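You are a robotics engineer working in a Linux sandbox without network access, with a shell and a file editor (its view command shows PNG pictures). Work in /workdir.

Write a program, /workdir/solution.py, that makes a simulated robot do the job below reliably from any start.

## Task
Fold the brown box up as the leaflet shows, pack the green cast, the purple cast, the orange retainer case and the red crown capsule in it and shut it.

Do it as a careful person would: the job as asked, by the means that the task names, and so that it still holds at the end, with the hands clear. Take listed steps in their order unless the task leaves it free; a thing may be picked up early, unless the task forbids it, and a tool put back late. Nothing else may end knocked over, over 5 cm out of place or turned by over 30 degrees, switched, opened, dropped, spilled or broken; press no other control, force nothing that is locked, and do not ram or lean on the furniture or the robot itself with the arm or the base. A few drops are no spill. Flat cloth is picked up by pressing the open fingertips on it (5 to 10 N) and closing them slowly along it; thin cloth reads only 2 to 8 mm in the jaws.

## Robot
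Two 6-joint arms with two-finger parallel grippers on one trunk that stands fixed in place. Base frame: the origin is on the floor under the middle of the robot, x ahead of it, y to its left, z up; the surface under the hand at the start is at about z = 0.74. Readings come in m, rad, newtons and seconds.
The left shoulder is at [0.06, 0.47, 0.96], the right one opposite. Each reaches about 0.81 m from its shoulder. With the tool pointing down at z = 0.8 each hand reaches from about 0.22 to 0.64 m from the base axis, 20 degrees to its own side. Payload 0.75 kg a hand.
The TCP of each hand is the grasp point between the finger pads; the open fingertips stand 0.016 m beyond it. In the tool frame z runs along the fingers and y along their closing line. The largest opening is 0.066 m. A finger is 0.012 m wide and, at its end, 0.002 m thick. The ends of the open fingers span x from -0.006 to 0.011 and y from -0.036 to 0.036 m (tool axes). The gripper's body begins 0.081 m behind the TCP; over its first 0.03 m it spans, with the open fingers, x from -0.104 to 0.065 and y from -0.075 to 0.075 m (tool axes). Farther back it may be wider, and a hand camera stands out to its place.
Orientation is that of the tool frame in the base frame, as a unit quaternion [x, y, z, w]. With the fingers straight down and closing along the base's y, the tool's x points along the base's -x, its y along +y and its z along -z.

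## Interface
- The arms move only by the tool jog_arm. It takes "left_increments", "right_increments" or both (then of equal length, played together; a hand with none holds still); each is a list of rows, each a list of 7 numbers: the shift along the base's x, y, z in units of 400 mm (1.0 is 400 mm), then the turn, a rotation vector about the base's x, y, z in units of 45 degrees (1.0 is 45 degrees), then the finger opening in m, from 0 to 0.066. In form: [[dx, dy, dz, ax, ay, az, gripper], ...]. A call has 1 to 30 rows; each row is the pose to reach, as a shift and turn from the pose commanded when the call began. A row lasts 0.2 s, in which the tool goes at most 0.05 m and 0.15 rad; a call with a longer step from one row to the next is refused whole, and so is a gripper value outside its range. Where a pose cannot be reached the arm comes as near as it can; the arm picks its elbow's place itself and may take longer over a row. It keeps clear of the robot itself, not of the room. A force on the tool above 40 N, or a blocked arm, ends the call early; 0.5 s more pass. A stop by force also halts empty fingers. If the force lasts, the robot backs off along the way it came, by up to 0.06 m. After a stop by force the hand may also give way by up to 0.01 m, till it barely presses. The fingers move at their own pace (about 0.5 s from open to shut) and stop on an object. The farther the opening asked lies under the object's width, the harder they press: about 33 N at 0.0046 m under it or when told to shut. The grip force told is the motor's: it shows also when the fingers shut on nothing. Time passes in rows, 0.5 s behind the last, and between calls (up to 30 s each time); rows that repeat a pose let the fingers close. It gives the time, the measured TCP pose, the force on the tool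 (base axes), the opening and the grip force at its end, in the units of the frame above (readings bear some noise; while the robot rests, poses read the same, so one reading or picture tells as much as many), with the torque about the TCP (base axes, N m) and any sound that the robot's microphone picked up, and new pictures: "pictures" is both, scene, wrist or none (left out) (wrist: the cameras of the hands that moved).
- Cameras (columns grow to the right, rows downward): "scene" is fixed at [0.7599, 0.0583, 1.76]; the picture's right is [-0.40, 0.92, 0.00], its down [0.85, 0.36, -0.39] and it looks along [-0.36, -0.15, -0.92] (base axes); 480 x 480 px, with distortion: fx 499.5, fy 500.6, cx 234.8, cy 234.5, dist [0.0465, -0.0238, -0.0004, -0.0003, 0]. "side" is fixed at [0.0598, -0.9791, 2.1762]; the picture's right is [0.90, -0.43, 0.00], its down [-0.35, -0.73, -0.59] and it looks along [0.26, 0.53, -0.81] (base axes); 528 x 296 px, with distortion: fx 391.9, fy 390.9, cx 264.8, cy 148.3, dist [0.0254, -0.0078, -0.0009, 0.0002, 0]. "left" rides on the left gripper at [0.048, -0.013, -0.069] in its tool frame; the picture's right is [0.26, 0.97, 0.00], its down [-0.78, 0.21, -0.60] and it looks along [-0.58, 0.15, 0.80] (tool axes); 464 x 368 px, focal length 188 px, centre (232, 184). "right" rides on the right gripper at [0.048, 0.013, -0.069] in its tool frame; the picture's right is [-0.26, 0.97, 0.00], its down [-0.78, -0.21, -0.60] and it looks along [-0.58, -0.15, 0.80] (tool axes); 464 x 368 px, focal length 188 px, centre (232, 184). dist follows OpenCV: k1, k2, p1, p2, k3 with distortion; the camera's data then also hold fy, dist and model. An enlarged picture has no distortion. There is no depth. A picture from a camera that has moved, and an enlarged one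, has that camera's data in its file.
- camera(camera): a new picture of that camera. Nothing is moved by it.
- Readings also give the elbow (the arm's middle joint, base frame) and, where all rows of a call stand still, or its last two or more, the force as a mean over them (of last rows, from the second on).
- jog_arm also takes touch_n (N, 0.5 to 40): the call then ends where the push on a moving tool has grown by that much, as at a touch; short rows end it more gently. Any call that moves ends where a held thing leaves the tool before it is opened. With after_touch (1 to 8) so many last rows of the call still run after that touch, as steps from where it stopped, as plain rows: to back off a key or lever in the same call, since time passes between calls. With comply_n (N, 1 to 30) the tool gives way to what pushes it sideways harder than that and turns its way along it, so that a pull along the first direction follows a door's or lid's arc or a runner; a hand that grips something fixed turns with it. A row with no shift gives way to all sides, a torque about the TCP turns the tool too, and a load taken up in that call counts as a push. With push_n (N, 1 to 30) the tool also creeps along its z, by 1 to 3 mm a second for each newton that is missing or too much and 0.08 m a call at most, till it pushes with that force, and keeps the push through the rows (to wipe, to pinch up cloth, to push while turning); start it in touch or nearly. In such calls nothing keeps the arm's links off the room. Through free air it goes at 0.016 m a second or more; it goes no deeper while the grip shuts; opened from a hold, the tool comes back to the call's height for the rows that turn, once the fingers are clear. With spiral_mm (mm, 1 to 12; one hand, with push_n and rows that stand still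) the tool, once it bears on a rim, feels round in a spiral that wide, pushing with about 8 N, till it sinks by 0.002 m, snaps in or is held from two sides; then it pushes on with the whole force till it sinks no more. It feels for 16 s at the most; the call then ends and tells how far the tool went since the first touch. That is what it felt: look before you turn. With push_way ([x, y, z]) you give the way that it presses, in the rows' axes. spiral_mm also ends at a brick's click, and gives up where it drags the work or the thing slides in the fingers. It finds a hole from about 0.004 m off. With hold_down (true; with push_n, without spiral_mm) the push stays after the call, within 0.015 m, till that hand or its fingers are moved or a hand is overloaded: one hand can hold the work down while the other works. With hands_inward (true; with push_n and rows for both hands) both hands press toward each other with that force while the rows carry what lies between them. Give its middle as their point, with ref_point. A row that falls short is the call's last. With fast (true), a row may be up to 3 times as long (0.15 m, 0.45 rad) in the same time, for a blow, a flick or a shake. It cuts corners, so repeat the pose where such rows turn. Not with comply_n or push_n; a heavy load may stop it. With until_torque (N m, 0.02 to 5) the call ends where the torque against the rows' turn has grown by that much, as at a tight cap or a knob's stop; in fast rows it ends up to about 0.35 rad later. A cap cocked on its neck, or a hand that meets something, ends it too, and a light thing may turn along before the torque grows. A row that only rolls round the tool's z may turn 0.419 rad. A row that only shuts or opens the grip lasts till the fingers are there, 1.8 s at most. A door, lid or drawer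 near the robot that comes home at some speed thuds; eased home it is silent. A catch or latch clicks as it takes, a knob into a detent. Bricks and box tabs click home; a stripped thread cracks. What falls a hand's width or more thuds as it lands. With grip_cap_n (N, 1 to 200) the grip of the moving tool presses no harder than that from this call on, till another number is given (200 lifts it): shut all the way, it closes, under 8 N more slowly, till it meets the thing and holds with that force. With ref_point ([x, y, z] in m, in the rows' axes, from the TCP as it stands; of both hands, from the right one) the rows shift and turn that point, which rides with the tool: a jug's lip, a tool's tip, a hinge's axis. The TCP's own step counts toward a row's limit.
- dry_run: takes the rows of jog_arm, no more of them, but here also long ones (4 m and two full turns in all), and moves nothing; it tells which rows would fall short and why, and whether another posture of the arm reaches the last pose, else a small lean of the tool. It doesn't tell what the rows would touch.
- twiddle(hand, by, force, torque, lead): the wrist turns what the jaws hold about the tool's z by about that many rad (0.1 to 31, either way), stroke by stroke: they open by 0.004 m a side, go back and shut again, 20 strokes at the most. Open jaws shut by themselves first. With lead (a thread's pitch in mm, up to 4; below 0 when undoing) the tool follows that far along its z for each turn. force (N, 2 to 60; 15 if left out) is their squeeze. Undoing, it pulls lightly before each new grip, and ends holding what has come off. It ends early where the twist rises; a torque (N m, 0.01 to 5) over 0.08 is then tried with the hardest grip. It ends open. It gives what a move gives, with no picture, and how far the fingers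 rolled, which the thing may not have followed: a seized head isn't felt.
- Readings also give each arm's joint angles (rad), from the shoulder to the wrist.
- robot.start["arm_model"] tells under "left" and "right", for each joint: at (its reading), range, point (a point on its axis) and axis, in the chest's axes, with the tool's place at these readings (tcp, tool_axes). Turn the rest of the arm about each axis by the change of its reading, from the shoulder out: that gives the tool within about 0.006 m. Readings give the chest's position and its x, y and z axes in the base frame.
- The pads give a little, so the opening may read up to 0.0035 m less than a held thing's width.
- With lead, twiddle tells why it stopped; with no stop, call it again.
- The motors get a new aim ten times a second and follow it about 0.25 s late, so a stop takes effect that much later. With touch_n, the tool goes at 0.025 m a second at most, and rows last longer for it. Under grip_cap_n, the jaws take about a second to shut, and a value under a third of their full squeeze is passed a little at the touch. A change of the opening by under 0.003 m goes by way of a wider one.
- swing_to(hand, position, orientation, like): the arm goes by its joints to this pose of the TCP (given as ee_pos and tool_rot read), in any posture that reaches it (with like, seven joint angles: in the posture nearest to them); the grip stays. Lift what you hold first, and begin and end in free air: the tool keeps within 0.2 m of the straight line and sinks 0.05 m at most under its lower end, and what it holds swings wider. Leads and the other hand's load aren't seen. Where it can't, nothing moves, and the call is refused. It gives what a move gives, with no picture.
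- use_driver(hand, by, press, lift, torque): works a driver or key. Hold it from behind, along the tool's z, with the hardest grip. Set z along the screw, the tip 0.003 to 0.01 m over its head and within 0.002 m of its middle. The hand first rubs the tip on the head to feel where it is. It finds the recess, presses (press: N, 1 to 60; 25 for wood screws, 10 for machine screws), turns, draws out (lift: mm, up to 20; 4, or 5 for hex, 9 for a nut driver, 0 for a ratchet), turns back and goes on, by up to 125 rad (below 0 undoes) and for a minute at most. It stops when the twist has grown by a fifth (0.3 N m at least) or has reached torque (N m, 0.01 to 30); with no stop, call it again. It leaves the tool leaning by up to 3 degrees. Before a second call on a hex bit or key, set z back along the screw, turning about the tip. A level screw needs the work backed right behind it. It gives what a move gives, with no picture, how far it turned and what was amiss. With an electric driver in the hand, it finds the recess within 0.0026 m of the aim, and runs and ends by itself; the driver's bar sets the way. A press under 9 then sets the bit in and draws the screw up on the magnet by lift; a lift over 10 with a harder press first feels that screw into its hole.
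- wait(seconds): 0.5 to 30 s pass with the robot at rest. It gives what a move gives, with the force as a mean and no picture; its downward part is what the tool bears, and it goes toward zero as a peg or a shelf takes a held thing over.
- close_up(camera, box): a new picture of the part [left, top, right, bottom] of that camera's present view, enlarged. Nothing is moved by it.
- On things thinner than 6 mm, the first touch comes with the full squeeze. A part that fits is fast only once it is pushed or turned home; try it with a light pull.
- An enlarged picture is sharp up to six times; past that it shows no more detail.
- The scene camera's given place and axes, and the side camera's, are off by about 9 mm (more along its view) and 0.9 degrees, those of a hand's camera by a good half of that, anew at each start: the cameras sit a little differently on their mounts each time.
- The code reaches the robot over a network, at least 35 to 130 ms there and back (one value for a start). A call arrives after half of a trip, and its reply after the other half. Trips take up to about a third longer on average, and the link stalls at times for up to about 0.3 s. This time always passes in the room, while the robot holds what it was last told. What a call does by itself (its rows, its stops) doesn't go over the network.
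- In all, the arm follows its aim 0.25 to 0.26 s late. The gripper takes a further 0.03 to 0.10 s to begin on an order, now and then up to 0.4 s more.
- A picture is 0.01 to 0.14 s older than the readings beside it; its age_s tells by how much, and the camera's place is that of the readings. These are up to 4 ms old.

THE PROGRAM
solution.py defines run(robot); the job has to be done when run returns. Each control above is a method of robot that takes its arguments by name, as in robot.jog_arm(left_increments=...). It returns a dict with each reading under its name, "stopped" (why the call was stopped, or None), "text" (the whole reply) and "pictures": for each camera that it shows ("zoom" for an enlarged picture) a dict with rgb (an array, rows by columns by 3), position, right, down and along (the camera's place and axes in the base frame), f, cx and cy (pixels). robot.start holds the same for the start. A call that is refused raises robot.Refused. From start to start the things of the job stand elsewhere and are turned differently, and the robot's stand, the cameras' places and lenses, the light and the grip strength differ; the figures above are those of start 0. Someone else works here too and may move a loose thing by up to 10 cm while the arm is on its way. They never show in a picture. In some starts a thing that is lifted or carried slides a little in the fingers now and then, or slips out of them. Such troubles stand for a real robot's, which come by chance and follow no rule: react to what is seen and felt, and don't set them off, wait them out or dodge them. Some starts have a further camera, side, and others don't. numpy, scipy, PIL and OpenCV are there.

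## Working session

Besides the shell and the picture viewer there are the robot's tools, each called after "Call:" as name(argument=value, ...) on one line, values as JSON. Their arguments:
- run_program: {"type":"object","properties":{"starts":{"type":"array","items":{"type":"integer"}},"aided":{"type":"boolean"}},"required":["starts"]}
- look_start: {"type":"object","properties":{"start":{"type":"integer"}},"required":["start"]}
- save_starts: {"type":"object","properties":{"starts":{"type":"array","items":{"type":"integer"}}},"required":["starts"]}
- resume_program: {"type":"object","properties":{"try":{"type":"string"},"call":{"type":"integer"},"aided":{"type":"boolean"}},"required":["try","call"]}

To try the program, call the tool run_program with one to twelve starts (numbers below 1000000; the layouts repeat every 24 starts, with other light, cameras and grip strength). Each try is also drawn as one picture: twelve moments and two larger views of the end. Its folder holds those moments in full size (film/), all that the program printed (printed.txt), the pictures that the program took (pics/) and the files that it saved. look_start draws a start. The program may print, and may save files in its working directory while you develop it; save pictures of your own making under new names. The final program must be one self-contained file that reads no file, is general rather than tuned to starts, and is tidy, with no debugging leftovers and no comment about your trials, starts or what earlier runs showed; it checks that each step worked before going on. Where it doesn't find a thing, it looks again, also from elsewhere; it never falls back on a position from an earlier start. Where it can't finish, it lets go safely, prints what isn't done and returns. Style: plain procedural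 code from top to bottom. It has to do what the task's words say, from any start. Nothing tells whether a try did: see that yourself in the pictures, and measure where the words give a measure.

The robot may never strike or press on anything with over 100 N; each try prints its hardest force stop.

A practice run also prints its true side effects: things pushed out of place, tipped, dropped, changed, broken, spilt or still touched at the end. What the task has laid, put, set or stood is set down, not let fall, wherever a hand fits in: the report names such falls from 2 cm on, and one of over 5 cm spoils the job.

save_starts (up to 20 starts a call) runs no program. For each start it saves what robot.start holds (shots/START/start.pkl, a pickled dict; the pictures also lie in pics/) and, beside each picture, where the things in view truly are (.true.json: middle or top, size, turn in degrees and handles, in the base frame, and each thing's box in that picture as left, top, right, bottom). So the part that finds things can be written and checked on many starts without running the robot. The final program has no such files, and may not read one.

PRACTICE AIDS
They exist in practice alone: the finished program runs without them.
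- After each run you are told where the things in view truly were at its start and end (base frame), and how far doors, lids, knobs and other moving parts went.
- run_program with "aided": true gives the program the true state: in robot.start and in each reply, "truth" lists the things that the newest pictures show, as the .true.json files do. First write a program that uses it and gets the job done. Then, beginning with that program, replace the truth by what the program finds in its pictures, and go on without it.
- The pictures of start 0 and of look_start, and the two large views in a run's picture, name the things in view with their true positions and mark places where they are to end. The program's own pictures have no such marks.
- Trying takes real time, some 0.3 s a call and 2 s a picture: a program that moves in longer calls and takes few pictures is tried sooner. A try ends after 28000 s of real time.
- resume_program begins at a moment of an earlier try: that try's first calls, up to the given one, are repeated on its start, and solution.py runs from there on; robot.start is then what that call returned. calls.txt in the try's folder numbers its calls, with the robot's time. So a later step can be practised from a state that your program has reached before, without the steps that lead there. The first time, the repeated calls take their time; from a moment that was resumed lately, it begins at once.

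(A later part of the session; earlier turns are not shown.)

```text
truly, parts that move: brown box left side turns from 90 (shut) to 0 (open) degrees: 0 at the start, -0.1 to 150.8 on the way, 88.8 at the end; brown box left back ear turns from 90 (shut) to 0 (open) degrees: 0 at the start, -45.2 to 136.2 on the way, 89.4 at the end; brown box left front ear turns from 90 (shut) to 0 (open) degrees: -0 at the start, -45.2 to 138.2 on the way, 89.6 at the end; brown box back wall turns from 90 (shut) to 0 (open) degrees: -0 at the start, -1.1 to 90.6 on the way, 88.5 at the end; brown box front wall turns from 90 (shut) to 0 (open) degrees: -0 at the start, -0.1 to 90.7 on the way, 89.4 at the end; brown box wall top turns from 90 (shut) to 0 (open) degrees: -0 at the start, -0 to 97.6 on the way, 83.1 at the end; brown box left lid wing turns from 90 (shut) to 0 (open) degrees: 0 at the start, 0 to 142.7 on the way, 87.5 at the end; brown box inner wall turns from 90 (shut) to 0 (open) degrees: 0 at the start, 0 to 103.2 on the way, 95.9 at the end

start 27: the program ran to its end; ended at 1000 s after 533 calls; force stops 0; side effects: none; picture: runs/048_start27/film.png
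truly, at the start (base frame, m): brown box middle [0.308, -0.007, 0.741], turned 0.0 degrees; green cast middle [0.351, -0.233, 0.758], turned -85.0 degrees; brown box inside top [0.308, -0.005, 0.743], turned 0.0 degrees; purple cast middle [0.46, -0.308, 0.758], turned -85.0 degrees; orange retainer case middle [0.454, -0.222, 0.757], turned -85.0 degrees; red crown capsule middle [0.361, -0.322, 0.755], turned -85.0 degrees; brown box left side middle [0.194, -0.006, 0.741], turned to 0.0 degrees (shut 90.0, open 0.0); brown box front wall middle [0.307, -0.111, 0.741], turned to -0.0 degrees (shut 90.0, open 0.0); teal t-shirt middle [0.336, -0.55, 0.785], its own corners (two of the hem, then the upper outer ends) [[0.38, -0.414, 0.746], [0.355, -0.55, 0.745], [0.259, -0.464, 0.747], [0.415, -0.48, 0.745]], the middle of its top edge [0.327, -0.689, 0.753], 13% lying open; brown box back wall middle [0.309, 0.097, 0.741], turned to -0.0 degrees (shut 90.0, open 0.0); brown box wall top middle [0.307, -0.137, 0.741], turned to -0.0 degrees (shut 90.0, open 0.0); brown box right side middle [0.422, -0.008, 0.741], turned to 0.0 degrees (shut 90.0, open 0.0); brown box left front ear middle [0.193, -0.113, 0.741], turned to -0.0 degrees (shut 90.0, open 0.0); brown box left back ear middle [0.195, 0.097, 0.741], turned to 0.0 degrees (shut 90.0, open 0.0); brown box inner wall middle [0.307, -0.163, 0.741], turned to 0.0 degrees (shut 90.0, open 0.0); brown box right front ear middle [0.421, -0.115, 0.741], turned to -0.0 degrees (shut 90.0, open 0.0)
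truly, at the end (base frame, m): brown box middle [0.383, -0.03, 0.741], turned -5.0 degrees; green cast middle [0.349, 0.008, 0.757], turned -96.0 degrees; brown box inside top [0.383, -0.029, 0.743], turned -5.0 degrees; purple cast middle [0.423, 0.008, 0.757], turned -91.0 degrees; orange retainer case middle [0.343, -0.048, 0.763], turned -96.0 degrees; red crown capsule middle [0.419, -0.058, 0.754], turned -95.0 degrees; teal t-shirt middle [0.336, -0.55, 0.785], its own corners (two of the hem, then the upper outer ends) [[0.38, -0.414, 0.746], [0.355, -0.55, 0.745], [0.259, -0.464, 0.747], [0.415, -0.48, 0.745]], the middle of its top edge [0.327, -0.689, 0.753], 13% lying open; folded teal t-shirt middle [0.403, 0.506, 0.769], turned -88.0 degrees; folded teal t-shirt middle [0.408, 0.51, 0.749], turned -91.0 degrees; dispatch tray middle [0.406, -0.271, 0.746], turned -85.0 degrees; grey laundry basket middle [0.465, -0.55, 0.765], turned -90.0 degrees; brown box wall top middle [0.376, -0.109, 0.786], turned to 93.6 degrees (shut 90.0, open 0.0); brown box left front ear middle [0.313, -0.103, 0.764], turned to 89.6 degrees (shut 90.0, open 0.0); brown box front wall middle [0.376, -0.112, 0.764], turned to 89.4 degrees (shut 90.0, open 0.0); teal t-shirt middle [0.586, -0.55, 0.785], its own corners (two of the hem, then the upper outer ends) [[0.61, -0.409, 0.746], [0.604, -0.548, 0.745], [0.498, -0.476, 0.747], [0.654, -0.47, 0.745]], the middle of its top edge [0.596, -0.69, 0.753], 13% lying open; brown box lid flap middle [0.377, -0.1, 0.771], turned to 87.4 degrees (shut 90.0, open 0.0)
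truly, parts that move: brown box left side turns from 90 (shut) to 0 (open) degrees: 0 at the start, -0.1 to 148.9 on the way, 89.7 at the end; brown box front wall turns from 90 (shut) to 0 (open) degrees: -0 at the start, -0.1 to 91 on the way, 89.4 at the end; brown box back wall turns from 90 (shut) to 0 (open) degrees: -0 at the start, -1.2 to 90.6 on the way, 87.1 at the end; brown box wall top turns from 90 (shut) to 0 (open) degrees: -0 at the start, -0 to 96.1 on the way, 93.6 at the end; brown box right side turns from 90 (shut) to 0 (open) degrees: 0 at the start, 0 to 147.8 on the way, 89.8 at the end; brown box left front ear turns from 90 (shut) to 0 (open) degrees: -0 at the start, -37.6 to 138.2 on the way, 89.6 at the end; brown box left back ear turns from 90 (shut) to 0 (open) degrees: 0 at the start, -37.5 to 138.5 on the way, 89.4 at the end; brown box inner wall turns from 90 (shut) to 0 (open) degrees: 0 at the start, 0 to 110.5 on the way, 85.5 at the end

start 29: the program ran to its end; ended at 1063 s after 557 calls; force stops 0; side effects: none; picture: runs/048_start29/film.png
truly, at the start (base frame, m): brown box middle [0.394, 0.043, 0.741], turned -17.0 degrees; green cast middle [0.462, -0.225, 0.758], turned -93.0 degrees; brown box inside top [0.394, 0.045, 0.743], turned -17.0 degrees; purple cast middle [0.559, -0.314, 0.758], turned -93.0 degrees; orange retainer case middle [0.565, -0.228, 0.757], turned -93.0 degrees; red crown capsule middle [0.459, -0.314, 0.755], turned -93.0 degrees; brown box left side middle [0.285, 0.076, 0.741], turned to 0.0 degrees (shut 90.0, open 0.0); brown box front wall middle [0.364, -0.057, 0.741], turned to -0.0 degrees (shut 90.0, open 0.0); brown box left front ear middle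 [0.254, -0.026, 0.741], turned to -0.0 degrees (shut 90.0, open 0.0); brown box back wall middle [0.424, 0.143, 0.741], turned to -0.0 degrees (shut 90.0, open 0.0); brown box wall top middle [0.357, -0.082, 0.741], turned to -0.0 degrees (shut 90.0, open 0.0); brown box left back ear middle [0.315, 0.175, 0.741], turned to 0.0 degrees (shut 90.0, open 0.0); teal t-shirt middle [0.436, -0.55, 0.785], its own corners (two of the hem, then the upper outer ends) [[0.48, -0.414, 0.746], [0.455, -0.55, 0.745], [0.359, -0.464, 0.747], [0.515, -0.48, 0.745]], the middle of its top edge [0.427, -0.689, 0.753], 13% lying open; brown box inner wall middle [0.349, -0.106, 0.741], turned to 0.0 degrees (shut 90.0, open 0.0); brown box right side middle [0.503, 0.01, 0.741], turned to 0.0 degrees (shut 90.0, open 0.0); dispatch tray middle [0.511, -0.269, 0.746], turned -93.0 degrees
truly, at the end (base frame, m): brown box middle [0.377, -0.036, 0.741], turned -4.0 degrees; green cast middle [0.342, 0.0, 0.757], turned -95.0 degrees; brown box inside top [0.377, -0.035, 0.743], turned -4.0 degrees; purple cast middle [0.416, -0.002, 0.757], turned -92.0 degrees; orange retainer case middle [0.337, -0.06, 0.763], turned -94.0 degrees; red crown capsule middle [0.413, -0.063, 0.754], turned -94.0 degrees; teal t-shirt middle [0.436, -0.55, 0.785], its own corners (two of the hem, then the upper outer ends) [[0.48, -0.414, 0.746], [0.455, -0.55, 0.745], [0.359, -0.464, 0.747], [0.515, -0.48, 0.745]], the middle of its top edge [0.427, -0.689, 0.753], 13% lying open; folded teal t-shirt middle [0.501, 0.503, 0.769], turned -89.0 degrees; folded teal t-shirt middle [0.507, 0.507, 0.749], turned -91.0 degrees; dispatch tray middle [0.511, -0.269, 0.746], turned -93.0 degrees; brown box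 wall top middle [0.371, -0.115, 0.787], turned to 82.7 degrees (shut 90.0, open 0.0); brown box left front ear middle [0.308, -0.11, 0.764], turned to 89.6 degrees (shut 90.0, open 0.0); brown box front wall middle [0.371, -0.118, 0.764], turned to 89.4 degrees (shut 90.0, open 0.0); brown box inner wall middle [0.372, -0.111, 0.765], turned to 96.3 degrees (shut 90.0, open 0.0); brown box lid flap middle [0.372, -0.106, 0.77], turned to 87.1 degrees (shut 90.0, open 0.0); grey laundry basket middle [0.565, -0.55, 0.765], turned -90.0 degrees
truly, parts that move: brown box left side turns from 90 (shut) to 0 (open) degrees: 0 at the start, -0.1 to 148.6 on the way, 88.8 at the end; brown box front wall turns from 90 (shut) to 0 (open) degrees: -0 at the start, -0.1 to 90.8 on the way, 89.4 at the end; brown box left front ear turns from 90 (shut) to 0 (open) degrees: -0 at the start, -35.9 to 138.1 on the way, 89.6 at the end; brown box back wall turns from 90 (shut) to 0 (open) degrees: -0 at the start, -1.3 to 90.6 on the way, 87.2 at the end; brown box wall top turns from 90 (shut) to 0 (open) degrees: -0 at the start, -0 to 97.1 on the way, 82.7 at the end; brown box left back ear turns from 90 (shut) to 0 (open) degrees: 0 at the start, -35.9 to 138 on the way, 89.3 at the end; brown box inner wall turns from 90 (shut) to 0 (open) degrees: 0 at the start, 0 to 109.9 on the way, 96.3 at the end; brown box right side turns from 90 (shut) to 0 (open) degrees: 0 at the start, 0 to 151.4 on the way, 89.8 at the end

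start 31: the program ran to its end; ended at 1017 s after 561 calls; force stops 1, the hardest at 40 N; side effects: none; picture: runs/048_start31/film.png
truly, at the start (base frame, m): brown box middle [0.434, 0.003, 0.741], turned -1.0 degrees; green cast middle [0.405, -0.222, 0.758], turned -93.0 degrees; brown box inside top [0.434, 0.005, 0.743], turned -1.0 degrees; purple cast middle [0.502, -0.311, 0.758], turned -93.0 degrees; orange retainer case middle [0.508, -0.226, 0.757], turned -93.0 degrees; red crown capsule middle [0.402, -0.311, 0.755], turned -93.0 degrees; brown box left side middle [0.319, 0.005, 0.741], turned to 0.0 degrees (shut 90.0, open 0.0); brown box left back ear middle [0.322, 0.109, 0.741], turned to 0.0 degrees (shut 90.0, open 0.0); dispatch tray middle [0.454, -0.267, 0.746], turned -93.0 degrees; brown box back wall middle [0.436, 0.107, 0.741], turned to -0.0 degrees (shut 90.0, open 0.0); teal t-shirt middle [0.436, -0.55, 0.785], its own corners (two of the hem, then the upper outer ends) [[0.48, -0.414, 0.746], [0.455, -0.55, 0.745], [0.359, -0.464, 0.747], [0.515, -0.48, 0.745]], the middle of its top edge [0.427, -0.689, 0.753], 13% lying open; brown box left front ear middle [0.317, -0.101, 0.741], turned to -0.0 degrees (shut 90.0, open 0.0); brown box front wall middle [0.431, -0.101, 0.741], turned to -0.0 degrees (shut 90.0, open 0.0); brown box left lid wing middle [0.334, 0.211, 0.741], turned to 0.0 degrees (shut 90.0, open 0.0); brown box lid middle [0.438, 0.206, 0.741], turned to 0.0 degrees (shut 90.0, open 0.0); brown box wall top middle [0.431, -0.127, 0.741], turned to -0.0 degrees (shut 90.0, open 0.0)
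truly, at the end (base frame, m): brown box middle [0.384, -0.026, 0.741], turned -2.0 degrees; green cast middle [0.347, 0.012, 0.757], turned -94.0 degrees; brown box inside top [0.384, -0.025, 0.743], turned -2.0 degrees; purple cast middle [0.423, 0.011, 0.757], turned -90.0 degrees; orange retainer case middle [0.345, -0.051, 0.756], turned -93.0 degrees; red crown capsule middle [0.419, -0.053, 0.754], turned -92.0 degrees; teal t-shirt middle [0.436, -0.55, 0.785], its own corners (two of the hem, then the upper outer ends) [[0.48, -0.414, 0.746], [0.455, -0.55, 0.745], [0.359, -0.464, 0.747], [0.515, -0.48, 0.745]], the middle of its top edge [0.427, -0.689, 0.753], 13% lying open; folded teal t-shirt middle [0.501, 0.503, 0.769], turned -89.0 degrees; folded teal t-shirt middle [0.507, 0.507, 0.749], turned -91.0 degrees; dispatch tray middle [0.454, -0.267, 0.746], turned -93.0 degrees; brown box wall top middle [0.381, -0.105, 0.787], turned to 84.7 degrees (shut 90.0, open 0.0); brown box left front ear middle [0.318, -0.102, 0.764], turned to 89.6 degrees (shut 90.0, open 0.0); brown box front wall middle [0.381, -0.108, 0.764], turned to 89.4 degrees (shut 90.0, open 0.0); grey laundry basket middle [0.565, -0.55, 0.765], turned -90.0 degrees; brown box inner wall middle [0.381, -0.101, 0.765], turned to 94.3 degrees (shut 90.0, open 0.0); brown box lid flap middle [0.381, -0.097, 0.762], turned to 84.9 degrees (shut 90.0, open 0.0)
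truly, parts that move: brown box left side turns from 90 (shut) to 0 (open) degrees: 0 at the start, -0.1 to 149.7 on the way, 89.6 at the end; brown box left back ear turns from 90 (shut) to 0 (open) degrees: 0 at the start, -42.6 to 137.5 on the way, 89.4 at the end; brown box back wall turns from 90 (shut) to 0 (open) degrees: -0 at the start, -1.2 to 90.6 on the way, 88 at the end; brown box left front ear turns from 90 (shut) to 0 (open) degrees: -0 at the start, -42.6 to 138.5 on the way, 89.6 at the end; brown box front wall turns from 90 (shut) to 0 (open) degrees: -0 at the start, -0.1 to 90.9 on the way, 89.4 at the end; brown box left lid wing turns from 90 (shut) to 0 (open) degrees: 0 at the start, -0.2 to 143.8 on the way, 87.6 at the end; brown box lid turns from 90 (shut) to 0 (open) degrees: 0 at the start, -12.3 to 94.8 on the way, 94.8 at the end; brown box wall top turns from 90 (shut) to 0 (open) degrees: -0 at the start, -0 to 97.5 on the way, 84.7 at the end

start 32: the program ran to its end; ended at 996 s after 542 calls; force stops 0; side effects: none; picture: runs/048_start32/film.png
truly, at the start (base frame, m): brown box middle [0.351, 0.011, 0.741], turned -2.0 degrees; green cast middle [0.339, -0.219, 0.758], turned -92.0 degrees; brown box inside top [0.351, 0.013, 0.743], turned -2.0 degrees; purple cast middle [0.438, -0.306, 0.758], turned -92.0 degrees; orange retainer case middle [0.442, -0.22, 0.757], turned -92.0 degrees; red crown capsule middle [0.338, -0.308, 0.755], turned -92.0 degrees; teal t-shirt middle [0.386, -0.55, 0.785], its own corners (two of the hem, then the upper outer ends) [[0.43, -0.414, 0.746], [0.404, -0.55, 0.745], [0.309, -0.464, 0.747], [0.465, -0.48, 0.745]], the middle of its top edge [0.377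, -0.69, 0.753], 13% lying open; dispatch tray middle [0.389, -0.263, 0.746], turned -92.0 degrees; brown box left side middle [0.237, 0.015, 0.741], turned to 0.0 degrees (shut 90.0, open 0.0); grey laundry basket middle [0.515, -0.55, 0.765], turned -90.0 degrees; brown box left back ear middle [0.241, 0.119, 0.741], turned to 0.0 degrees (shut 90.0, open 0.0); brown box back wall middle [0.354, 0.115, 0.741], turned to -0.0 degrees (shut 90.0, open 0.0); brown box left front ear middle [0.233, -0.091, 0.741], turned to -0.0 degrees (shut 90.0, open 0.0); brown box front wall middle [0.347, -0.093, 0.741], turned to -0.0 degrees (shut 90.0, open 0.0); teal t-shirt middle [0.636, -0.55, 0.785], its own corners (two of the hem, then the upper outer ends) [[0.66, -0.41, 0.746], [0.654, -0.548, 0.745], [0.548, -0.476, 0.747], [0.704, -0.471, 0.745]], the middle of its top edge [0.646, -0.69, 0.753], 13% lying open; brown box wall top middle [0.346, -0.119, 0.741], turned to -0.0 degrees (shut 90.0, open 0.0)
truly, at the end (base frame, m): brown box middle [0.381, -0.032, 0.741], turned -4.0 degrees; green cast middle [0.345, 0.004, 0.757], turned -96.0 degrees; brown box inside top [0.381, -0.03, 0.743], turned -4.0 degrees; purple cast middle [0.419, 0.0, 0.757], turned -92.0 degrees; orange retainer case middle [0.341, -0.057, 0.756], turned -93.0 degrees; red crown capsule middle [0.417, -0.064, 0.754], turned -94.0 degrees; teal t-shirt middle [0.386, -0.55, 0.785], its own corners (two of the hem, then the upper outer ends) [[0.43, -0.414, 0.746], [0.404, -0.55, 0.745], [0.309, -0.464, 0.747], [0.465, -0.48, 0.745]], the middle of its top edge [0.377, -0.69, 0.753], 13% lying open; folded teal t-shirt middle [0.452, 0.503, 0.769], turned -89.0 degrees; folded teal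 t-shirt middle [0.457, 0.507, 0.749], turned -91.0 degrees; dispatch tray middle [0.389, -0.263, 0.746], turned -92.0 degrees; grey laundry basket middle [0.515, -0.55, 0.765], turned -90.0 degrees; brown box wall top middle [0.376, -0.11, 0.787], turned to 82.8 degrees (shut 90.0, open 0.0); brown box left front ear middle [0.313, -0.106, 0.764], turned to 89.6 degrees (shut 90.0, open 0.0); brown box front wall middle [0.376, -0.114, 0.764], turned to 89.4 degrees (shut 90.0, open 0.0); brown box inner wall middle [0.376, -0.106, 0.765], turned to 96.2 degrees (shut 90.0, open 0.0); brown box lid flap middle [0.376, -0.102, 0.77], turned to 87.0 degrees (shut 90.0, open 0.0)
truly, parts that move: brown box left side turns from 90 (shut) to 0 (open) degrees: 0 at the start, -0.1 to 148.5 on the way, 88.8 at the end; brown box left back ear turns from 90 (shut) to 0 (open) degrees: 0 at the start, -35.6 to 138.5 on the way, 89.3 at the end; brown box back wall turns from 90 (shut) to 0 (open) degrees: -0 at the start, -1.3 to 90.6 on the way, 87.1 at the end; brown box left front ear turns from 90 (shut) to 0 (open) degrees: -0 at the start, -35.6 to 138 on the way, 89.6 at the end; brown box front wall turns from 90 (shut) to 0 (open) degrees: -0 at the start, -0.1 to 90.6 on the way, 89.4 at the end; brown box wall top turns from 90 (shut) to 0 (open) degrees: -0 at the start, -0 to 97.1 on the way, 82.8 at the end; brown box lid flap turns from 90 (shut) to 0 (open) degrees: 0 at the start, -30.4 to 102.3 on the way, 87 at the end; brown box left lid wing turns from 90 (shut) to 0 (open) degrees: 0 at the start, 0 to 144.6 on the way, 87.4 at the end

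start 33: the program ran to its end; ended at 960 s after 530 calls; force stops 0; side effects: none; picture: runs/048_start33/film.png
truly, at the start (base frame, m): brown box middle [0.432, 0.002, 0.741], turned -16.0 degrees; green cast middle [0.5, -0.329, 0.758], turned 88.0 degrees; brown box inside top [0.433, 0.004, 0.743], turned -16.0 degrees; purple cast middle [0.401, -0.242, 0.758], turned 88.0 degrees; orange retainer case middle [0.397, -0.328, 0.757], turned 88.0 degrees; red crown capsule middle [0.501, -0.24, 0.755], turned 88.0 degrees; brown box left front ear middle [0.293, -0.068, 0.741], turned to -0.0 degrees (shut 90.0, open 0.0); brown box left side middle [0.323, 0.034, 0.741], turned to 0.0 degrees (shut 90.0, open 0.0); brown box front wall middle [0.403, -0.098, 0.741], turned to -0.0 degrees (shut 90.0, open 0.0); brown box wall top middle [0.396, -0.123, 0.741], turned to -0.0 degrees (shut 90.0, open 0.0); brown box left back ear middle [0.352, 0.134, 0.741], turned to 0.0 degrees (shut 90.0, open 0.0); brown box inner wall middle [0.389, -0.147, 0.741], turned to 0.0 degrees (shut 90.0, open 0.0); teal t-shirt middle [0.336, -0.55, 0.785], its own corners (two of the hem, then the upper outer ends) [[0.38, -0.414, 0.746], [0.355, -0.55, 0.745], [0.259, -0.464, 0.747], [0.415, -0.48, 0.745]], the middle of its top edge [0.327, -0.689, 0.753], 13% lying open; dispatch tray middle [0.45, -0.285, 0.746], turned 88.0 degrees; brown box back wall middle [0.461, 0.102, 0.741], turned to -0.0 degrees (shut 90.0, open 0.0); brown box right front ear middle [0.512, -0.132, 0.741], turned to -0.0 degrees (shut 90.0, open 0.0)
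truly, at the end (base frame, m): brown box middle [0.368, -0.028, 0.741], turned -4.0 degrees; green cast middle [0.331, 0.01, 0.757], turned 88.0 degrees; brown box inside top [0.368, -0.027, 0.743], turned -4.0 degrees; purple cast middle [0.405, 0.007, 0.757], turned 87.0 degrees; orange retainer case middle [0.327, -0.053, 0.756], turned 87.0 degrees; red crown capsule middle [0.403, -0.057, 0.754], turned 87.0 degrees; teal t-shirt middle [0.336, -0.55, 0.785], its own corners (two of the hem, then the upper outer ends) [[0.38, -0.414, 0.746], [0.355, -0.55, 0.745], [0.259, -0.464, 0.747], [0.415, -0.48, 0.745]], the middle of its top edge [0.327, -0.689, 0.753], 13% lying open; folded teal t-shirt middle [0.401, 0.503, 0.769], turned -89.0 degrees; folded teal t-shirt middle [0.407, 0.507, 0.749], turned -91.0 degrees; dispatch tray middle [0.45, -0.285, 0.746], turned 88.0 degrees; grey laundry basket middle [0.465, -0.55, 0.765], turned -90.0 degrees; brown box wall top middle [0.362, -0.107, 0.787], turned to 84.3 degrees (shut 90.0, open 0.0); brown box left front ear middle [0.299, -0.102, 0.764], turned to 89.6 degrees (shut 90.0, open 0.0); brown box front wall middle [0.362, -0.11, 0.764], turned to 89.4 degrees (shut 90.0, open 0.0); brown box inner wall middle [0.363, -0.103, 0.765], turned to 94.7 degrees (shut 90.0, open 0.0); brown box lid flap middle [0.363, -0.099, 0.769], turned to 87.8 degrees (shut 90.0, open 0.0)
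truly, parts that move: brown box left front ear turns from 90 (shut) to 0 (open) degrees: -0 at the start, -41.2 to 138.1 on the way, 89.6 at the end; brown box left side turns from 90 (shut) to 0 (open) degrees: 0 at the start, -0.1 to 149.8 on the way, 89.1 at the end; brown box front wall turns from 90 (shut) to 0 (open) degrees: -0 at the start, -0.1 to 90.8 on the way, 89.4 at the end; brown box wall top turns from 90 (shut) to 0 (open) degrees: -0 at the start, -0 to 97.6 on the way, 84.3 at the end; brown box left back ear turns from 90 (shut) to 0 (open) degrees: 0 at the start, -41.1 to 137.5 on the way, 89.4 at the end; brown box inner wall turns from 90 (shut) to 0 (open) degrees: 0 at the start, 0 to 108.2 on the way, 94.7 at the end; brown box back wall turns from 90 (shut) to 0 (open) degrees: -0 at the start, -1.3 to 90.6 on the way, 88.2 at the end; brown box right front ear turns from 90 (shut) to 0 (open) degrees: -0 at the start, -44.4 to 138.4 on the way, 89.6 at the end

start 36: the program ran to its end; ended at 1024 s after 561 calls; force stops 0; side effects: none; picture: runs/048_start36/film.png
truly, at the start (base frame, m): brown box middle [0.402, 0.047, 0.741], turned 21.0 degrees; green cast middle [0.362, -0.224, 0.758], turned -97.0 degrees; brown box inside top [0.401, 0.048, 0.743], turned 21.0 degrees; purple cast middle [0.454, -0.319, 0.758], turned -97.0 degrees; orange retainer case middle [0.465, -0.234, 0.757], turned -97.0 degrees; red crown capsule middle [0.354, -0.312, 0.755], turned -97.0 degrees; teal t-shirt middle [0.386, -0.55, 0.785], its own corners (two of the hem, then the upper outer ends) [[0.43, -0.414, 0.746], [0.404, -0.55, 0.745], [0.309, -0.464, 0.747], [0.465, -0.48, 0.745]], the middle of its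 top edge [0.377, -0.69, 0.753], 13% lying open; dispatch tray middle [0.409, -0.271, 0.746], turned -97.0 degrees; grey laundry basket middle [0.515, -0.55, 0.765], turned -90.0 degrees; brown box left side middle [0.296, 0.005, 0.741], turned to 0.0 degrees (shut 90.0, open 0.0); teal t-shirt middle [0.636, -0.55, 0.785], its own corners (two of the hem, then the upper outer ends) [[0.66, -0.41, 0.746], [0.654, -0.548, 0.745], [0.548, -0.476, 0.747], [0.704, -0.471, 0.745]], the middle of its top edge [0.646, -0.69, 0.753], 13% lying open; brown box left back ear middle [0.258, 0.102, 0.741], turned to 0.0 degrees (shut 90.0, open 0.0); brown box left front ear middle [0.334, -0.094, 0.741], turned to -0.0 degrees (shut 90.0, open 0.0); brown box back wall middle [0.365, 0.144, 0.741], turned to -0.0 degrees (shut 90.0, open 0.0); brown box front wall middle [0.44, -0.051, 0.741], turned to -0.0 degrees (shut 90.0, open 0.0); brown box wall top middle [0.449, -0.075, 0.741], turned to -0.0 degrees (shut 90.0, open 0.0)
truly, at the end (base frame, m): brown box middle [0.381, -0.034, 0.741], turned -2.0 degrees; green cast middle [0.343, 0.001, 0.757], turned -94.0 degrees; brown box inside top [0.381, -0.033, 0.743], turned -2.0 degrees; purple cast middle [0.418, 0.0, 0.757], turned -89.0 degrees; orange retainer case middle [0.341, -0.063, 0.756], turned -93.0 degrees; red crown capsule middle [0.417, -0.064, 0.754], turned -92.0 degrees; teal t-shirt middle [0.386, -0.55, 0.785], its own corners (two of the hem, then the upper outer ends) [[0.43, -0.414, 0.746], [0.404, -0.55, 0.745], [0.309, -0.464, 0.747], [0.465, -0.48, 0.745]], the middle of its top edge [0.377, -0.69, 0.753], 13% lying open; folded teal t-shirt middle [0.452, 0.503, 0.769], turned -89.0 degrees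; folded teal t-shirt middle [0.457, 0.507, 0.749], turned -91.0 degrees; dispatch tray middle [0.409, -0.271, 0.746], turned -97.0 degrees; grey laundry basket middle [0.515, -0.55, 0.765], turned -90.0 degrees; brown box wall top middle [0.378, -0.113, 0.787], turned to 82.4 degrees (shut 90.0, open 0.0); brown box left front ear middle [0.315, -0.111, 0.764], turned to 89.6 degrees (shut 90.0, open 0.0); brown box front wall middle [0.378, -0.116, 0.764], turned to 89.4 degrees (shut 90.0, open 0.0); brown box inner wall middle [0.378, -0.109, 0.765], turned to 96.6 degrees (shut 90.0, open 0.0); brown box lid flap middle [0.379, -0.104, 0.762], turned to 84.5 degrees (shut 90.0, open 0.0)
truly, parts that move: brown box left side turns from 90 (shut) to 0 (open) degrees: 0 at the start, -0.2 to 150.6 on the way, 88.9 at the end; brown box left back ear turns from 90 (shut) to 0 (open) degrees: 0 at the start, -44.3 to 136.4 on the way, 89.4 at the end; brown box left front ear turns from 90 (shut) to 0 (open) degrees: -0 at the start, -44.4 to 138.8 on the way, 89.6 at the end; brown box back wall turns from 90 (shut) to 0 (open) degrees: -0 at the start, -1.2 to 90.6 on the way, 87.5 at the end; brown box front wall turns from 90 (shut) to 0 (open) degrees: -0 at the start, -0.1 to 90.7 on the way, 89.4 at the end; brown box wall top turns from 90 (shut) to 0 (open) degrees: -0 at the start, -0 to 97.6 on the way, 82.4 at the end; brown box lid flap turns from 90 (shut) to 0 (open) degrees: 0 at the start, -19 to 101 on the way, 84.5 at the end; brown box lid turns from 90 (shut) to 0 (open) degrees: 0 at the start, -15.9 to 95.2 on the way, 95.1 at the end

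start 38: the program ran to its end; ended at 1010 s after 555 calls; force stops 2, the hardest at 40 N; side effects: none; picture: runs/048_start38/film.png
truly, at the start (base frame, m): brown box middle [0.398, 0.01, 0.741], turned 17.0 degrees; green cast middle [0.364, -0.231, 0.758], turned -88.0 degrees; brown box inside top [0.397, 0.012, 0.743], turned 17.0 degrees; purple cast middle [0.469, -0.311, 0.758], turned -88.0 degrees; orange retainer case middle [0.467, -0.225, 0.757], turned -88.0 degrees; red crown capsule middle [0.369, -0.32, 0.755], turned -88.0 degrees; dispatch tray middle [0.417, -0.271, 0.746], turned -88.0 degrees; brown box left side middle [0.288, -0.022, 0.741], turned to 0.0 degrees (shut 90.0, open 0.0); brown box back wall middle [0.368, 0.11, 0.741], turned to -0.0 degrees (shut 90.0, open 0.0); teal t-shirt middle [0.436, -0.55, 0.785], its own corners (two of the hem, then the upper outer ends) [[0.48, -0.414, 0.746], [0.455, -0.55, 0.745], [0.359, -0.464, 0.747], [0.515, -0.48, 0.745]], the middle of its top edge [0.427, -0.689, 0.753], 13% lying open; brown box left back ear middle [0.259, 0.077, 0.741], turned to 0.0 degrees (shut 90.0, open 0.0); brown box front wall middle [0.427, -0.089, 0.741], turned to -0.0 degrees (shut 90.0, open 0.0); brown box left front ear middle [0.319, -0.124, 0.741], turned to -0.0 degrees (shut 90.0, open 0.0); brown box right side middle [0.507, 0.043, 0.741], turned to 0.0 degrees (shut 90.0, open 0.0); brown box wall top middle [0.435, -0.114, 0.741], turned to -0.0 degrees (shut 90.0, open 0.0); brown box right back ear middle [0.477, 0.142, 0.741], turned to 0.0 degrees (shut 90.0, open 0.0)
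truly, at the end (base frame, m): brown box middle [0.381, -0.023, 0.741], turned -3.0 degrees; green cast middle [0.344, 0.014, 0.757], turned -95.0 degrees; brown box inside top [0.381, -0.021, 0.743], turned -3.0 degrees; purple cast middle [0.42, 0.013, 0.757], turned -92.0 degrees; orange retainer case middle [0.467, -0.225, 0.757], turned -88.0 degrees; red crown capsule middle [0.369, -0.32, 0.755], turned -88.0 degrees; brown box lid flap middle [0.395, 0.215, 0.88], turned to 56.3 degrees (shut 90.0, open 0.0); teal t-shirt middle [0.436, -0.55, 0.785], its own corners (two of the hem, then the upper outer ends) [[0.48, -0.414, 0.746], [0.455, -0.55, 0.745], [0.359, -0.464, 0.747], [0.515, -0.48, 0.745]], the middle of its top edge [0.427, -0.689, 0.753], 13% lying open; brown box left lid wing middle [0.303, 0.152, 0.832], turned to 84.9 degrees (shut 90.0, open 0.0); dispatch tray middle [0.417, -0.271, 0.746], turned -88.0 degrees; folded teal t-shirt middle [0.501, 0.503, 0.769], turned -89.0 degrees; folded teal t-shirt middle [0.507, 0.507, 0.749], turned -91.0 degrees; brown box lid middle [0.391, 0.154, 0.816], turned to -3.5 degrees (shut 90.0, open 0.0); brown box right lid wing middle [0.478, 0.142, 0.832], turned to 88.9 degrees (shut 90.0, open 0.0); brown box wall top middle [0.377, -0.101, 0.787], turned to 82.6 degrees (shut 90.0, open 0.0); brown box left front ear middle [0.313, -0.097, 0.764], turned to 89.6 degrees (shut 90.0, open 0.0)
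truly, parts that move: brown box left side turns from 90 (shut) to 0 (open) degrees: 0 at the start, -0.2 to 150.6 on the way, 89.1 at the end; brown box back wall turns from 90 (shut) to 0 (open) degrees: -0 at the start, -1.3 to 40.5 on the way, 40.1 at the end; brown box left back ear turns from 90 (shut) to 0 (open) degrees: 0 at the start, -43.9 to 138 on the way, 84.9 at the end; brown box front wall turns from 90 (shut) to 0 (open) degrees: -0 at the start, -0.1 to 90.9 on the way, 89.4 at the end; brown box left front ear turns from 90 (shut) to 0 (open) degrees: -0 at the start, -44 to 138.3 on the way, 89.6 at the end; brown box right side turns from 90 (shut) to 0 (open) degrees: 0 at the start, 0 to 149.4 on the way, 89.7 at the end; brown box wall top turns from 90 (shut) to 0 (open) degrees: -0 at the start, -0 to 97.6 on the way, 82.6 at the end; brown box right back ear turns from 90 (shut) to 0 (open) degrees: 0 at the start, -39.7 to 137.7 on the way, 85.5 at the end

start 39: the program ran to its end; ended at 1063 s after 573 calls; force stops 0; side effects: none; picture: runs/048_start39/film.png
truly, at the start (base frame, m): brown box middle [0.38, 0.018, 0.741], turned 0.0 degrees; green cast middle [0.328, -0.244, 0.758], turned -88.0 degrees; brown box inside top [0.38, 0.02, 0.743], turned 0.0 degrees; purple cast middle [0.433, -0.324, 0.758], turned -88.0 degrees; orange retainer case middle [0.431, -0.238, 0.757], turned -88.0 degrees; red crown capsule middle [0.333, -0.333, 0.755], turned -88.0 degrees; brown box left side middle [0.266, 0.019, 0.741], turned to -0.0 degrees (shut 90.0, open 0.0); brown box left front ear middle [0.265, -0.088, 0.741], turned to -0.0 degrees (shut 90.0, open 0.0); brown box front wall middle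 [0.379, -0.086, 0.741], turned to -0.0 degrees (shut 90.0, open 0.0); brown box wall top middle [0.379, -0.112, 0.741], turned to -0.0 degrees (shut 90.0, open 0.0); brown box left back ear middle [0.267, 0.123, 0.741], turned to 0.0 degrees (shut 90.0, open 0.0); brown box inner wall middle [0.379, -0.137, 0.741], turned to 0.0 degrees (shut 90.0, open 0.0); brown box back wall middle [0.381, 0.123, 0.741], turned to -0.0 degrees (shut 90.0, open 0.0); teal t-shirt middle [0.436, -0.55, 0.785], its own corners (two of the hem, then the upper outer ends) [[0.48, -0.414, 0.746], [0.455, -0.55, 0.745], [0.359, -0.464, 0.747], [0.515, -0.48, 0.745]], the middle of its top edge [0.427, -0.689, 0.753], 13% lying open; dispatch tray middle [0.382, -0.284, 0.746], turned -88.0 degrees; brown box right side middle [0.494, 0.018, 0.741], turned to 0.0 degrees (shut 90.0, open 0.0)
truly, at the end (base frame, m): brown box middle [0.385, -0.024, 0.741], turned -2.0 degrees; green cast middle [0.347, 0.012, 0.757], turned -93.0 degrees; brown box inside top [0.385, -0.022, 0.743], turned -2.0 degrees; purple cast middle [0.423, 0.01, 0.757], turned -88.0 degrees; orange retainer case middle [0.345, -0.053, 0.756], turned -92.0 degrees; red crown capsule middle [0.421, -0.053, 0.754], turned -92.0 degrees; teal t-shirt middle [0.436, -0.55, 0.785], its own corners (two of the hem, then the upper outer ends) [[0.48, -0.414, 0.746], [0.455, -0.55, 0.745], [0.359, -0.464, 0.747], [0.515, -0.48, 0.745]], the middle of its top edge [0.427, -0.689, 0.753], 13% lying open; dispatch tray middle [0.382, -0.284, 0.746], turned -88.0 degrees; folded teal t-shirt middle [0.501, 0.503, 0.769], turned -89.0 degrees; folded teal t-shirt middle [0.507, 0.507, 0.749], turned -91.0 degrees; brown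 box wall top middle [0.382, -0.102, 0.787], turned to 84.0 degrees (shut 90.0, open 0.0); brown box left front ear middle [0.319, -0.1, 0.764], turned to 89.6 degrees (shut 90.0, open 0.0); brown box front wall middle [0.381, -0.106, 0.764], turned to 89.5 degrees (shut 90.0, open 0.0); grey laundry basket middle [0.565, -0.55, 0.765], turned -90.0 degrees; brown box inner wall middle [0.382, -0.099, 0.765], turned to 96.4 degrees (shut 90.0, open 0.0); brown box lid flap middle [0.382, -0.095, 0.762], turned to 82.8 degrees (shut 90.0, open 0.0)
truly, parts that move: brown box left side turns from 90 (shut) to 0 (open) degrees: -0 at the start, -0.1 to 148.7 on the way, 89.7 at the end; brown box left front ear turns from 90 (shut) to 0 (open) degrees: -0 at the start, -38.2 to 138.3 on the way, 89.6 at the end; brown box front wall turns from 90 (shut) to 0 (open) degrees: -0 at the start, -0.1 to 91 on the way, 89.5 at the end; brown box wall top turns from 90 (shut) to 0 (open) degrees: -0 at the start, -0 to 97.3 on the way, 84 at the end; brown box left back ear turns from 90 (shut) to 0 (open) degrees: 0 at the start, -38.2 to 138.1 on the way, 89.4 at the end; brown box inner wall turns from 90 (shut) to 0 (open) degrees: 0 at the start, 0 to 109.5 on the way, 96.4 at the end; brown box back wall turns from 90 (shut) to 0 (open) degrees: -0 at the start, -1.2 to 90.6 on the way, 87.3 at the end; brown box right side turns from 90 (shut) to 0 (open) degrees: 0 at the start, 0 to 149 on the way, 89.7 at the end

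start 45: the program ran to its end; ended at 1158 s after 675 calls; force stops 2, the hardest at 40 N; side effects: none; picture: runs/048_start45/film.png
truly, at the start (base frame, m): brown box middle [0.409, 0.042, 0.741], turned 28.0 degrees; green cast middle [0.315, -0.22, 0.758], turned -99.0 degrees; brown box inside top [0.408, 0.044, 0.743], turned 28.0 degrees; purple cast middle [0.403, -0.319, 0.758], turned -99.0 degrees; orange retainer case middle [0.418, -0.234, 0.757], turned -99.0 degrees; red crown capsule middle [0.303, -0.308, 0.755], turned -99.0 degrees; brown box left side middle [0.308, -0.011, 0.741], turned to 0.0 degrees (shut 90.0, open 0.0); brown box left back ear middle [0.26, 0.08, 0.741], turned to 0.0 degrees (shut 90.0, open 0.0); brown box left front ear middle [0.359, -0.105, 0.741], turned to -0.0 degrees (shut 90.0, open 0.0); brown box back wall middle [0.36, 0.134, 0.741], turned to -0.0 degrees (shut 90.0, open 0.0); brown box front wall middle [0.458, -0.049, 0.741], turned to -0.0 degrees (shut 90.0, open 0.0); brown box wall top middle [0.47, -0.072, 0.741], turned to -0.0 degrees (shut 90.0, open 0.0); dispatch tray middle [0.36, -0.27, 0.746], turned -99.0 degrees; brown box inner wall middle [0.482, -0.095, 0.741], turned to 0.0 degrees (shut 90.0, open 0.0); brown box right side middle [0.51, 0.096, 0.741], turned to 0.0 degrees (shut 90.0, open 0.0); brown box right back ear middle [0.46, 0.188, 0.741], turned to 0.0 degrees (shut 90.0, open 0.0)
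truly, at the end (base frame, m): brown box middle [0.383, -0.032, 0.741], turned -3.0 degrees; green cast middle [0.344, 0.002, 0.757], turned -96.0 degrees; brown box inside top [0.383, -0.03, 0.743], turned -3.0 degrees; purple cast middle [0.422, -0.001, 0.757], turned -92.0 degrees; orange retainer case middle [0.341, -0.06, 0.756], turned -94.0 degrees; teal t-shirt middle [0.386, -0.55, 0.785], its own corners (two of the hem, then the upper outer ends) [[0.43, -0.414, 0.746], [0.405, -0.55, 0.745], [0.309, -0.464, 0.747], [0.465, -0.48, 0.745]], the middle of its top edge [0.377, -0.689, 0.753], 13% lying open; folded teal t-shirt middle [0.451, 0.503, 0.769], turned -89.0 degrees; dispatch tray middle [0.36, -0.27, 0.746], turned -99.0 degrees; folded teal t-shirt middle [0.457, 0.507, 0.749], turned -91.0 degrees; grey laundry basket middle [0.515, -0.55, 0.765], turned -90.0 degrees; brown box wall top middle [0.378, -0.11, 0.787], turned to 83.0 degrees (shut 90.0, open 0.0); brown box left front ear middle [0.315, -0.106, 0.764], turned to 89.6 degrees (shut 90.0, open 0.0); brown box front wall middle [0.378, -0.114, 0.764], turned to 89.4 degrees (shut 90.0, open 0.0); brown box inner wall middle [0.378, -0.106, 0.765], turned to 96.0 degrees (shut 90.0, open 0.0); brown box lid flap middle [0.378, -0.102, 0.762], turned to 84.5 degrees (shut 90.0, open 0.0); brown box right front ear middle [0.441, -0.114, 0.764], turned to 89.6 degrees (shut 90.0, open 0.0)
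truly, parts that move: brown box left side turns from 90 (shut) to 0 (open) degrees: 0 at the start, -0.1 to 149.7 on the way, 89.7 at the end; brown box left back ear turns from 90 (shut) to 0 (open) degrees: 0 at the start, -40.6 to 138.1 on the way, 89.4 at the end; brown box left front ear turns from 90 (shut) to 0 (open) degrees: -0 at the start, -40.7 to 138.7 on the way, 89.6 at the end; brown box back wall turns from 90 (shut) to 0 (open) degrees: -0 at the start, -1.2 to 90.6 on the way, 87.3 at the end; brown box front wall turns from 90 (shut) to 0 (open) degrees: -0 at the start, -0.1 to 90.8 on the way, 89.4 at the end; brown box wall top turns from 90 (shut) to 0 (open) degrees: -0 at the start, -0 to 97.7 on the way, 83 at the end; brown box inner wall turns from 90 (shut) to 0 (open) degrees: 0 at the start, 0 to 108.2 on the way, 96 at the end; brown box right side turns from 90 (shut) to 0 (open) degrees: 0 at the start, 0 to 151.4 on the way, 89.7 at the end
```

```bash
cd /workdir; for s in 24 25 26 27 29 31 32 33 36 38 39 45; do echo == $s $(grep 'pressed' runs/048_start$s/log.txt | sed 's/.*\] \[/[/' | cut -c1-28) $(grep 'find_angle lid' runs/048_start$s/log.txt) $(grep -A1 'find_angle lid' runs/048_start$s/log.txt | tail -1 | grep -o 'ora@[^r]*\|flap=.*'); grep 'Trying\|>>\|Not done' runs/048_start$s/log.txt | grep -v 'click\|crease the sides' | cut -c1-110 | uniq -c; done; grep -c 'Trying to crease' runs/048*/log.txt | cut -d: -f2 | tr '\n' ' '
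```

```text
== 24 [ -5.2 -72.7 49.1] d(4 -12 find_angle lid 87 flap=87 ffe=90 nfe=90 lid=93 nw=88
== 25 [ -3.5 -69. 50.3] d(0 -9 - find_angle lid 87 flap=87 fw=89 ffe=90 nfe=90 lid=92 nw=88
== 26 [ -5.8 -72. 47.4] d(3 -2 - find_angle lid 87 flap=88 lid=92
== 27 [ -4.2 -71.1 49. ] d(3 -6 - find_angle lid 87 flap=87 fw=89 ffe=90 nfe=90 lid=92
== 29 [ -2.9 -70.7 48.5] d(-2 -7 find_angle lid 87
== 31 [ -5.6 -73.6 40.5] d(5 -1 0 find_angle lid 87
      1    >> stopped in row 9 (left hand): the force on the tool passed its limit at 40 N (the readings are from afte
== 32 [ -3.8 -71.1 49.3] d(-2 -4 find_angle lid 87
== 33 [ -5.3 -71.1 47.8] d(-12 -1 find_angle lid 87 flap=88 nfe=90 lid=92 nw=87
== 36 [ -3.6 -73.2 40.3] d(-1 -3 find_angle lid 87
== 38
      1    >> stopped in row 4 (left hand): the force on the tool passed its limit at 40 N (the readings are from afte
      1    >> stopped in row 10 (left hand): the force on the tool passed its limit at 40 N (the readings are from aft
      5 Trying to pack the orange retainer case: a pose is out of the right hand's reach.
      1 Not done: pack the orange retainer case, pack the red crown capsule, shut the lid.
== 39 [ -4.3 -73.8 39.5] d(1 1 0. find_angle lid 87
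      1 Trying to pack the red crown capsule: the fingers have missed the red crown capsule.
== 45 [ -4.7 -73.7 40. ] d(-3 -2 find_angle lid 87
      1    >> stopped in row 10 (left hand): the force on the tool passed its limit at 40 N (the readings are from aft
      1    >> stopped in row 7 (left hand): the force on the tool passed its limit at 40 N (the readings are from afte
      2 Trying to pack the purple cast: the purple cast does not lie in its place.
      2 Trying to pack the purple cast: a pose is out of the right hand's reach.
1 1 1 1 1 1 1 1 1 1 1 1 
```

```bash
cd /workdir && for s in 24 27 29; do echo == $s; sed -n '/## pack the orange/,$p' runs/048_start$s/log.txt | grep 'ora@\|grip\|pressed\|track' | cut -c1-200; done; echo; sed -n '/## pack the orange/,$p' runs/048_start38/log.txt | head -8 | cut -c1-200;  sed -n '/## pack the purple/,/## pack the orange/p' runs/048_start45/log.txt | cut -c1-100 | head -50; sed -n '/## pack the red/,/## shut/p' runs/048_start39/log.txt | cut -c1-200
```

```text
== 24
   grip right 47.8  
   refine   d(7 -3 0.2) ora@[-35 -28  72] y-92 t0
   grip right 59.8  
   grip right 65.8  
   set_down orange retainer case   d(7 -3 0.2) ora@[-33 -26  23] y-92 t16
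   grip right 39.0  
   grip right 50.9  
   grip right 65.9  
   track 254 {'back wall': (45, 20)}
   track 149 {'lid': (66, 8), 'flap': (58, 41)}
   pressed tip[ -5.2 -85.   47.6] w24.8 F[-5 -5 26] [ -5.2 -72.7  49.1] d(4 -12 -1.3) gre@[-36  24  17] y-92 t0 pur@[41 30 17] y-89 t0 ora@[-37 -34  23] y-93 t16 red@[ 38 -38  14] y-92 t0 wt=94 bw=89 
== 27
   grip right 48.0  
   refine   d(4 0 0.1) ora@[-32 -22  77] y-93 t0
   grip right 60.0  
   grip right 66.0  
   set_down orange retainer case   d(4 0 0.1) ora@[-32 -21  23] y-94 t17
   grip right 39.0  
   grip right 51.2  
   grip right 66.0  
   track 241 {'back wall': (43, 12)}
   track 175 {'lid': (64, 28), 'flap': (58, 41)}
   pressed tip[ -4.3 -83.3  47.5] w24.5 F[-3 -5 25] [ -4.2 -71.1  49. ] d(3 -6 -0.7) gre@[-34  30  17] y-96 t0 pur@[40 36 17] y-91 t0 ora@[-35 -27  23] y-96 t17 red@[ 41 -30  14] y-95 t0 wt=94 bw=88 f
== 29
   grip right 48.0  
   refine   d(-1 -8 -1.0) ora@[-39 -36  75] y-95 t1
   grip right 59.8  
   grip right 65.9  
   set_down orange retainer case   d(-1 -8 -1.0) ora@[-38 -33  23] y-94 t15
   grip right 39.0  
   grip right 50.9  
   grip right 65.9  
   track 277 {'back wall': (42, 14)}
   track 142 {'lid': (69, 28), 'flap': (55, 25)}
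   pressed tip[ -3.  -82.9  46.9] w24.6 F[-4 -5 24] [ -2.9 -70.7  48.5] d(-2 -7 -0.9) pur@[36 30 17] y-92 t0 ora@[-40 -32  23] y-94 t15 red@[ 36 -31  14] y-94 t0 flap=88 bw=87 fw=90 lid=92 fbe=89 nbe=

## pack the orange retainer case
   match 0.86
   look  (385.6 -26.9 -61.5) d(-5 4 0.5)
   find_thing orange retainer case ( inf)  
   find_thing orange retainer case ((470.7 -231.1 15.0) 1.5)  
   find_thing orange retainer case ((468.9 -227.5 -38.8) 1.8)  
   find_thing orange retainer case ((476.5 11.9 -416.4) 7.5)  
   find_thing orange retainer case ((471.4 -230.1 6) 1.6)  
## pack the purple cast
   look  (384.9 -28.8 -55.6) d(-1 1 0.2)
   find_thing purple cast ((416.6 -325.1 1.92) 2.4)  
   find_thing purple cast ((402.5 -320.5 6) 0.8)  
   find_thing purple cast ((405.4 -318.0 -205.1) 1.0)  
   grip right 54.2  
   pick purple cast ((408.7 -316.8 0.75) ((-195.4 -0.98 44.1) (-0.96 200.1 174.4) (-179.7 -8.4 -0.98
   refine   d(-1 -1 0.2) pur@[37 34 79] y-92 t1
   grip right 66.1  
   grip right 66.1  
   set_down purple cast   d(-0 -1 0.2) pur@[35 32 17] y-92 t0
   find_thing purple cast ((422.7 3.3 -56.9) 1.5)  
   find_thing purple cast ((422.7 1.8 -38.1) 1.9)  
   find_thing purple cast ((428.5 21.2 -146.4) 1.4)  
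   find_thing purple cast ((425.2 6.5 6) 1.9)  
   find_thing purple cast ( inf)  
   find_thing purple cast ((416.8 -26.8 1.26) 15.4)  
Trying to pack the purple cast: the purple cast does not lie in its place.
   match 0.86
   look  (385.2 -28.5 -55.2) d(-0 0 0.2)
   match 0.86
   look  (385.2 -28.4 -55.2) d(-0 0 0.2)
   find_thing purple cast ( inf)  
   find_thing purple cast ((422.7 1.8 -38.1) 1.9)  
   find_thing purple cast ((428.1 22.0 -135.0) 1.3)  
   find_thing purple cast ((422.7 2.2 -37.1) 1.3)  
   find_thing purple cast ((423.0 2.9 -75.9) 1.1)  
   grip right 54.2  
   pick purple cast ((424.0 7.1 0.75) ((-66.7 -1.00 16.9) (-0.98 68.7 185.5) (-186.2 -4.2 -0.98)))  
   refine   d(-0 -1 0.1) pur@[37 34 76] y-91 t1
   grip right 66.1  
   grip right 66.1  
   set_down purple cast   d(-0 -1 0.1) pur@[38 35 17] y-91 t0
   find_thing purple cast ((425.3 6.4 -39.7) 1.5)  
   find_thing purple cast ((425.2 4.8 -35.6) 1.8)  
   find_thing purple cast ((430.8 24.4 6) 1.2)  
Trying to pack the purple cast: the purple cast does not lie in its place.
   match 0.86
   look  (385.3 -28.3 -54.7) d(-0 0 0.1)
   match 0.86
   look  (385.3 -28.3 -54.7) d(-0 0 0.1)
   find_thing purple cast ( inf)  
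   find_thing purple cast ((425.2 4.8 -37.4) 1.8)  
   find_thing purple cast ((431.2 25.6 6) 1.6)  
   find_thing purple cast ((427.8 9.7 -133.7) 2.2)  
   find_thing purple cast ( inf)  
   find_thing purple cast ((418.1 -28.7 1.25) 17.5)  
Trying to pack the purple cast: a pose is out of the right hand's reach.
   match 0.86
   look  (385.3 -28.3 -54.7) d(-0 0 0.1)
## pack the red crown capsule
   match 0.85
   look  (382.7 -23.9 -41.5) d(2 3 0.4)
   find_thing red crown capsule ((0.77 -422.6 4) 4.0)  
   find_thing red crown capsule ((329.9 -336.2 1.59) 0.7)  
   find_thing red crown capsule ((330.0 -336.1 5) 0.6)  
   grip right 0.0  
Trying to pack the red crown capsule: the fingers have missed the red crown capsule.
   match 0.85
   look  (382.7 -23.9 -41.4) d(2 3 0.4) red@[  32 -288   15] y-85 t0
   match 0.85
   look  (382.7 -23.9 -41.4) d(2 3 0.4)
   find_thing red crown capsule ((401.4 -320.5 3.53) 5.9)  
   find_thing red crown capsule ((398.8 -315.9 1.63) 0.9)  
   find_thing red crown capsule ((399.2 -315.9 1.64) 0.6)  
   grip right 38.9  
   pick red crown capsule ((401.7 -315.5 0.75) ((75.7 -1.00 -7.5) (-0.98 -75.8 174.3) (-174.3 -5.9 -0.98)))  d(2 3 0.4)
   refine   d(2 3 0.4) red@[ 40 -24  75] y-92 t0
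   grip right 51.0  
   grip right 65.9  
   set_down red crown capsule   d(2 3 0.4) red@[ 39 -25  14] y-92 t0
   find_thing red crown capsule ((418.9 -53.7 5) 0.5)  
  => True d(2 3 0.4)
MARK 18 t 984.4
## shut the lid
```

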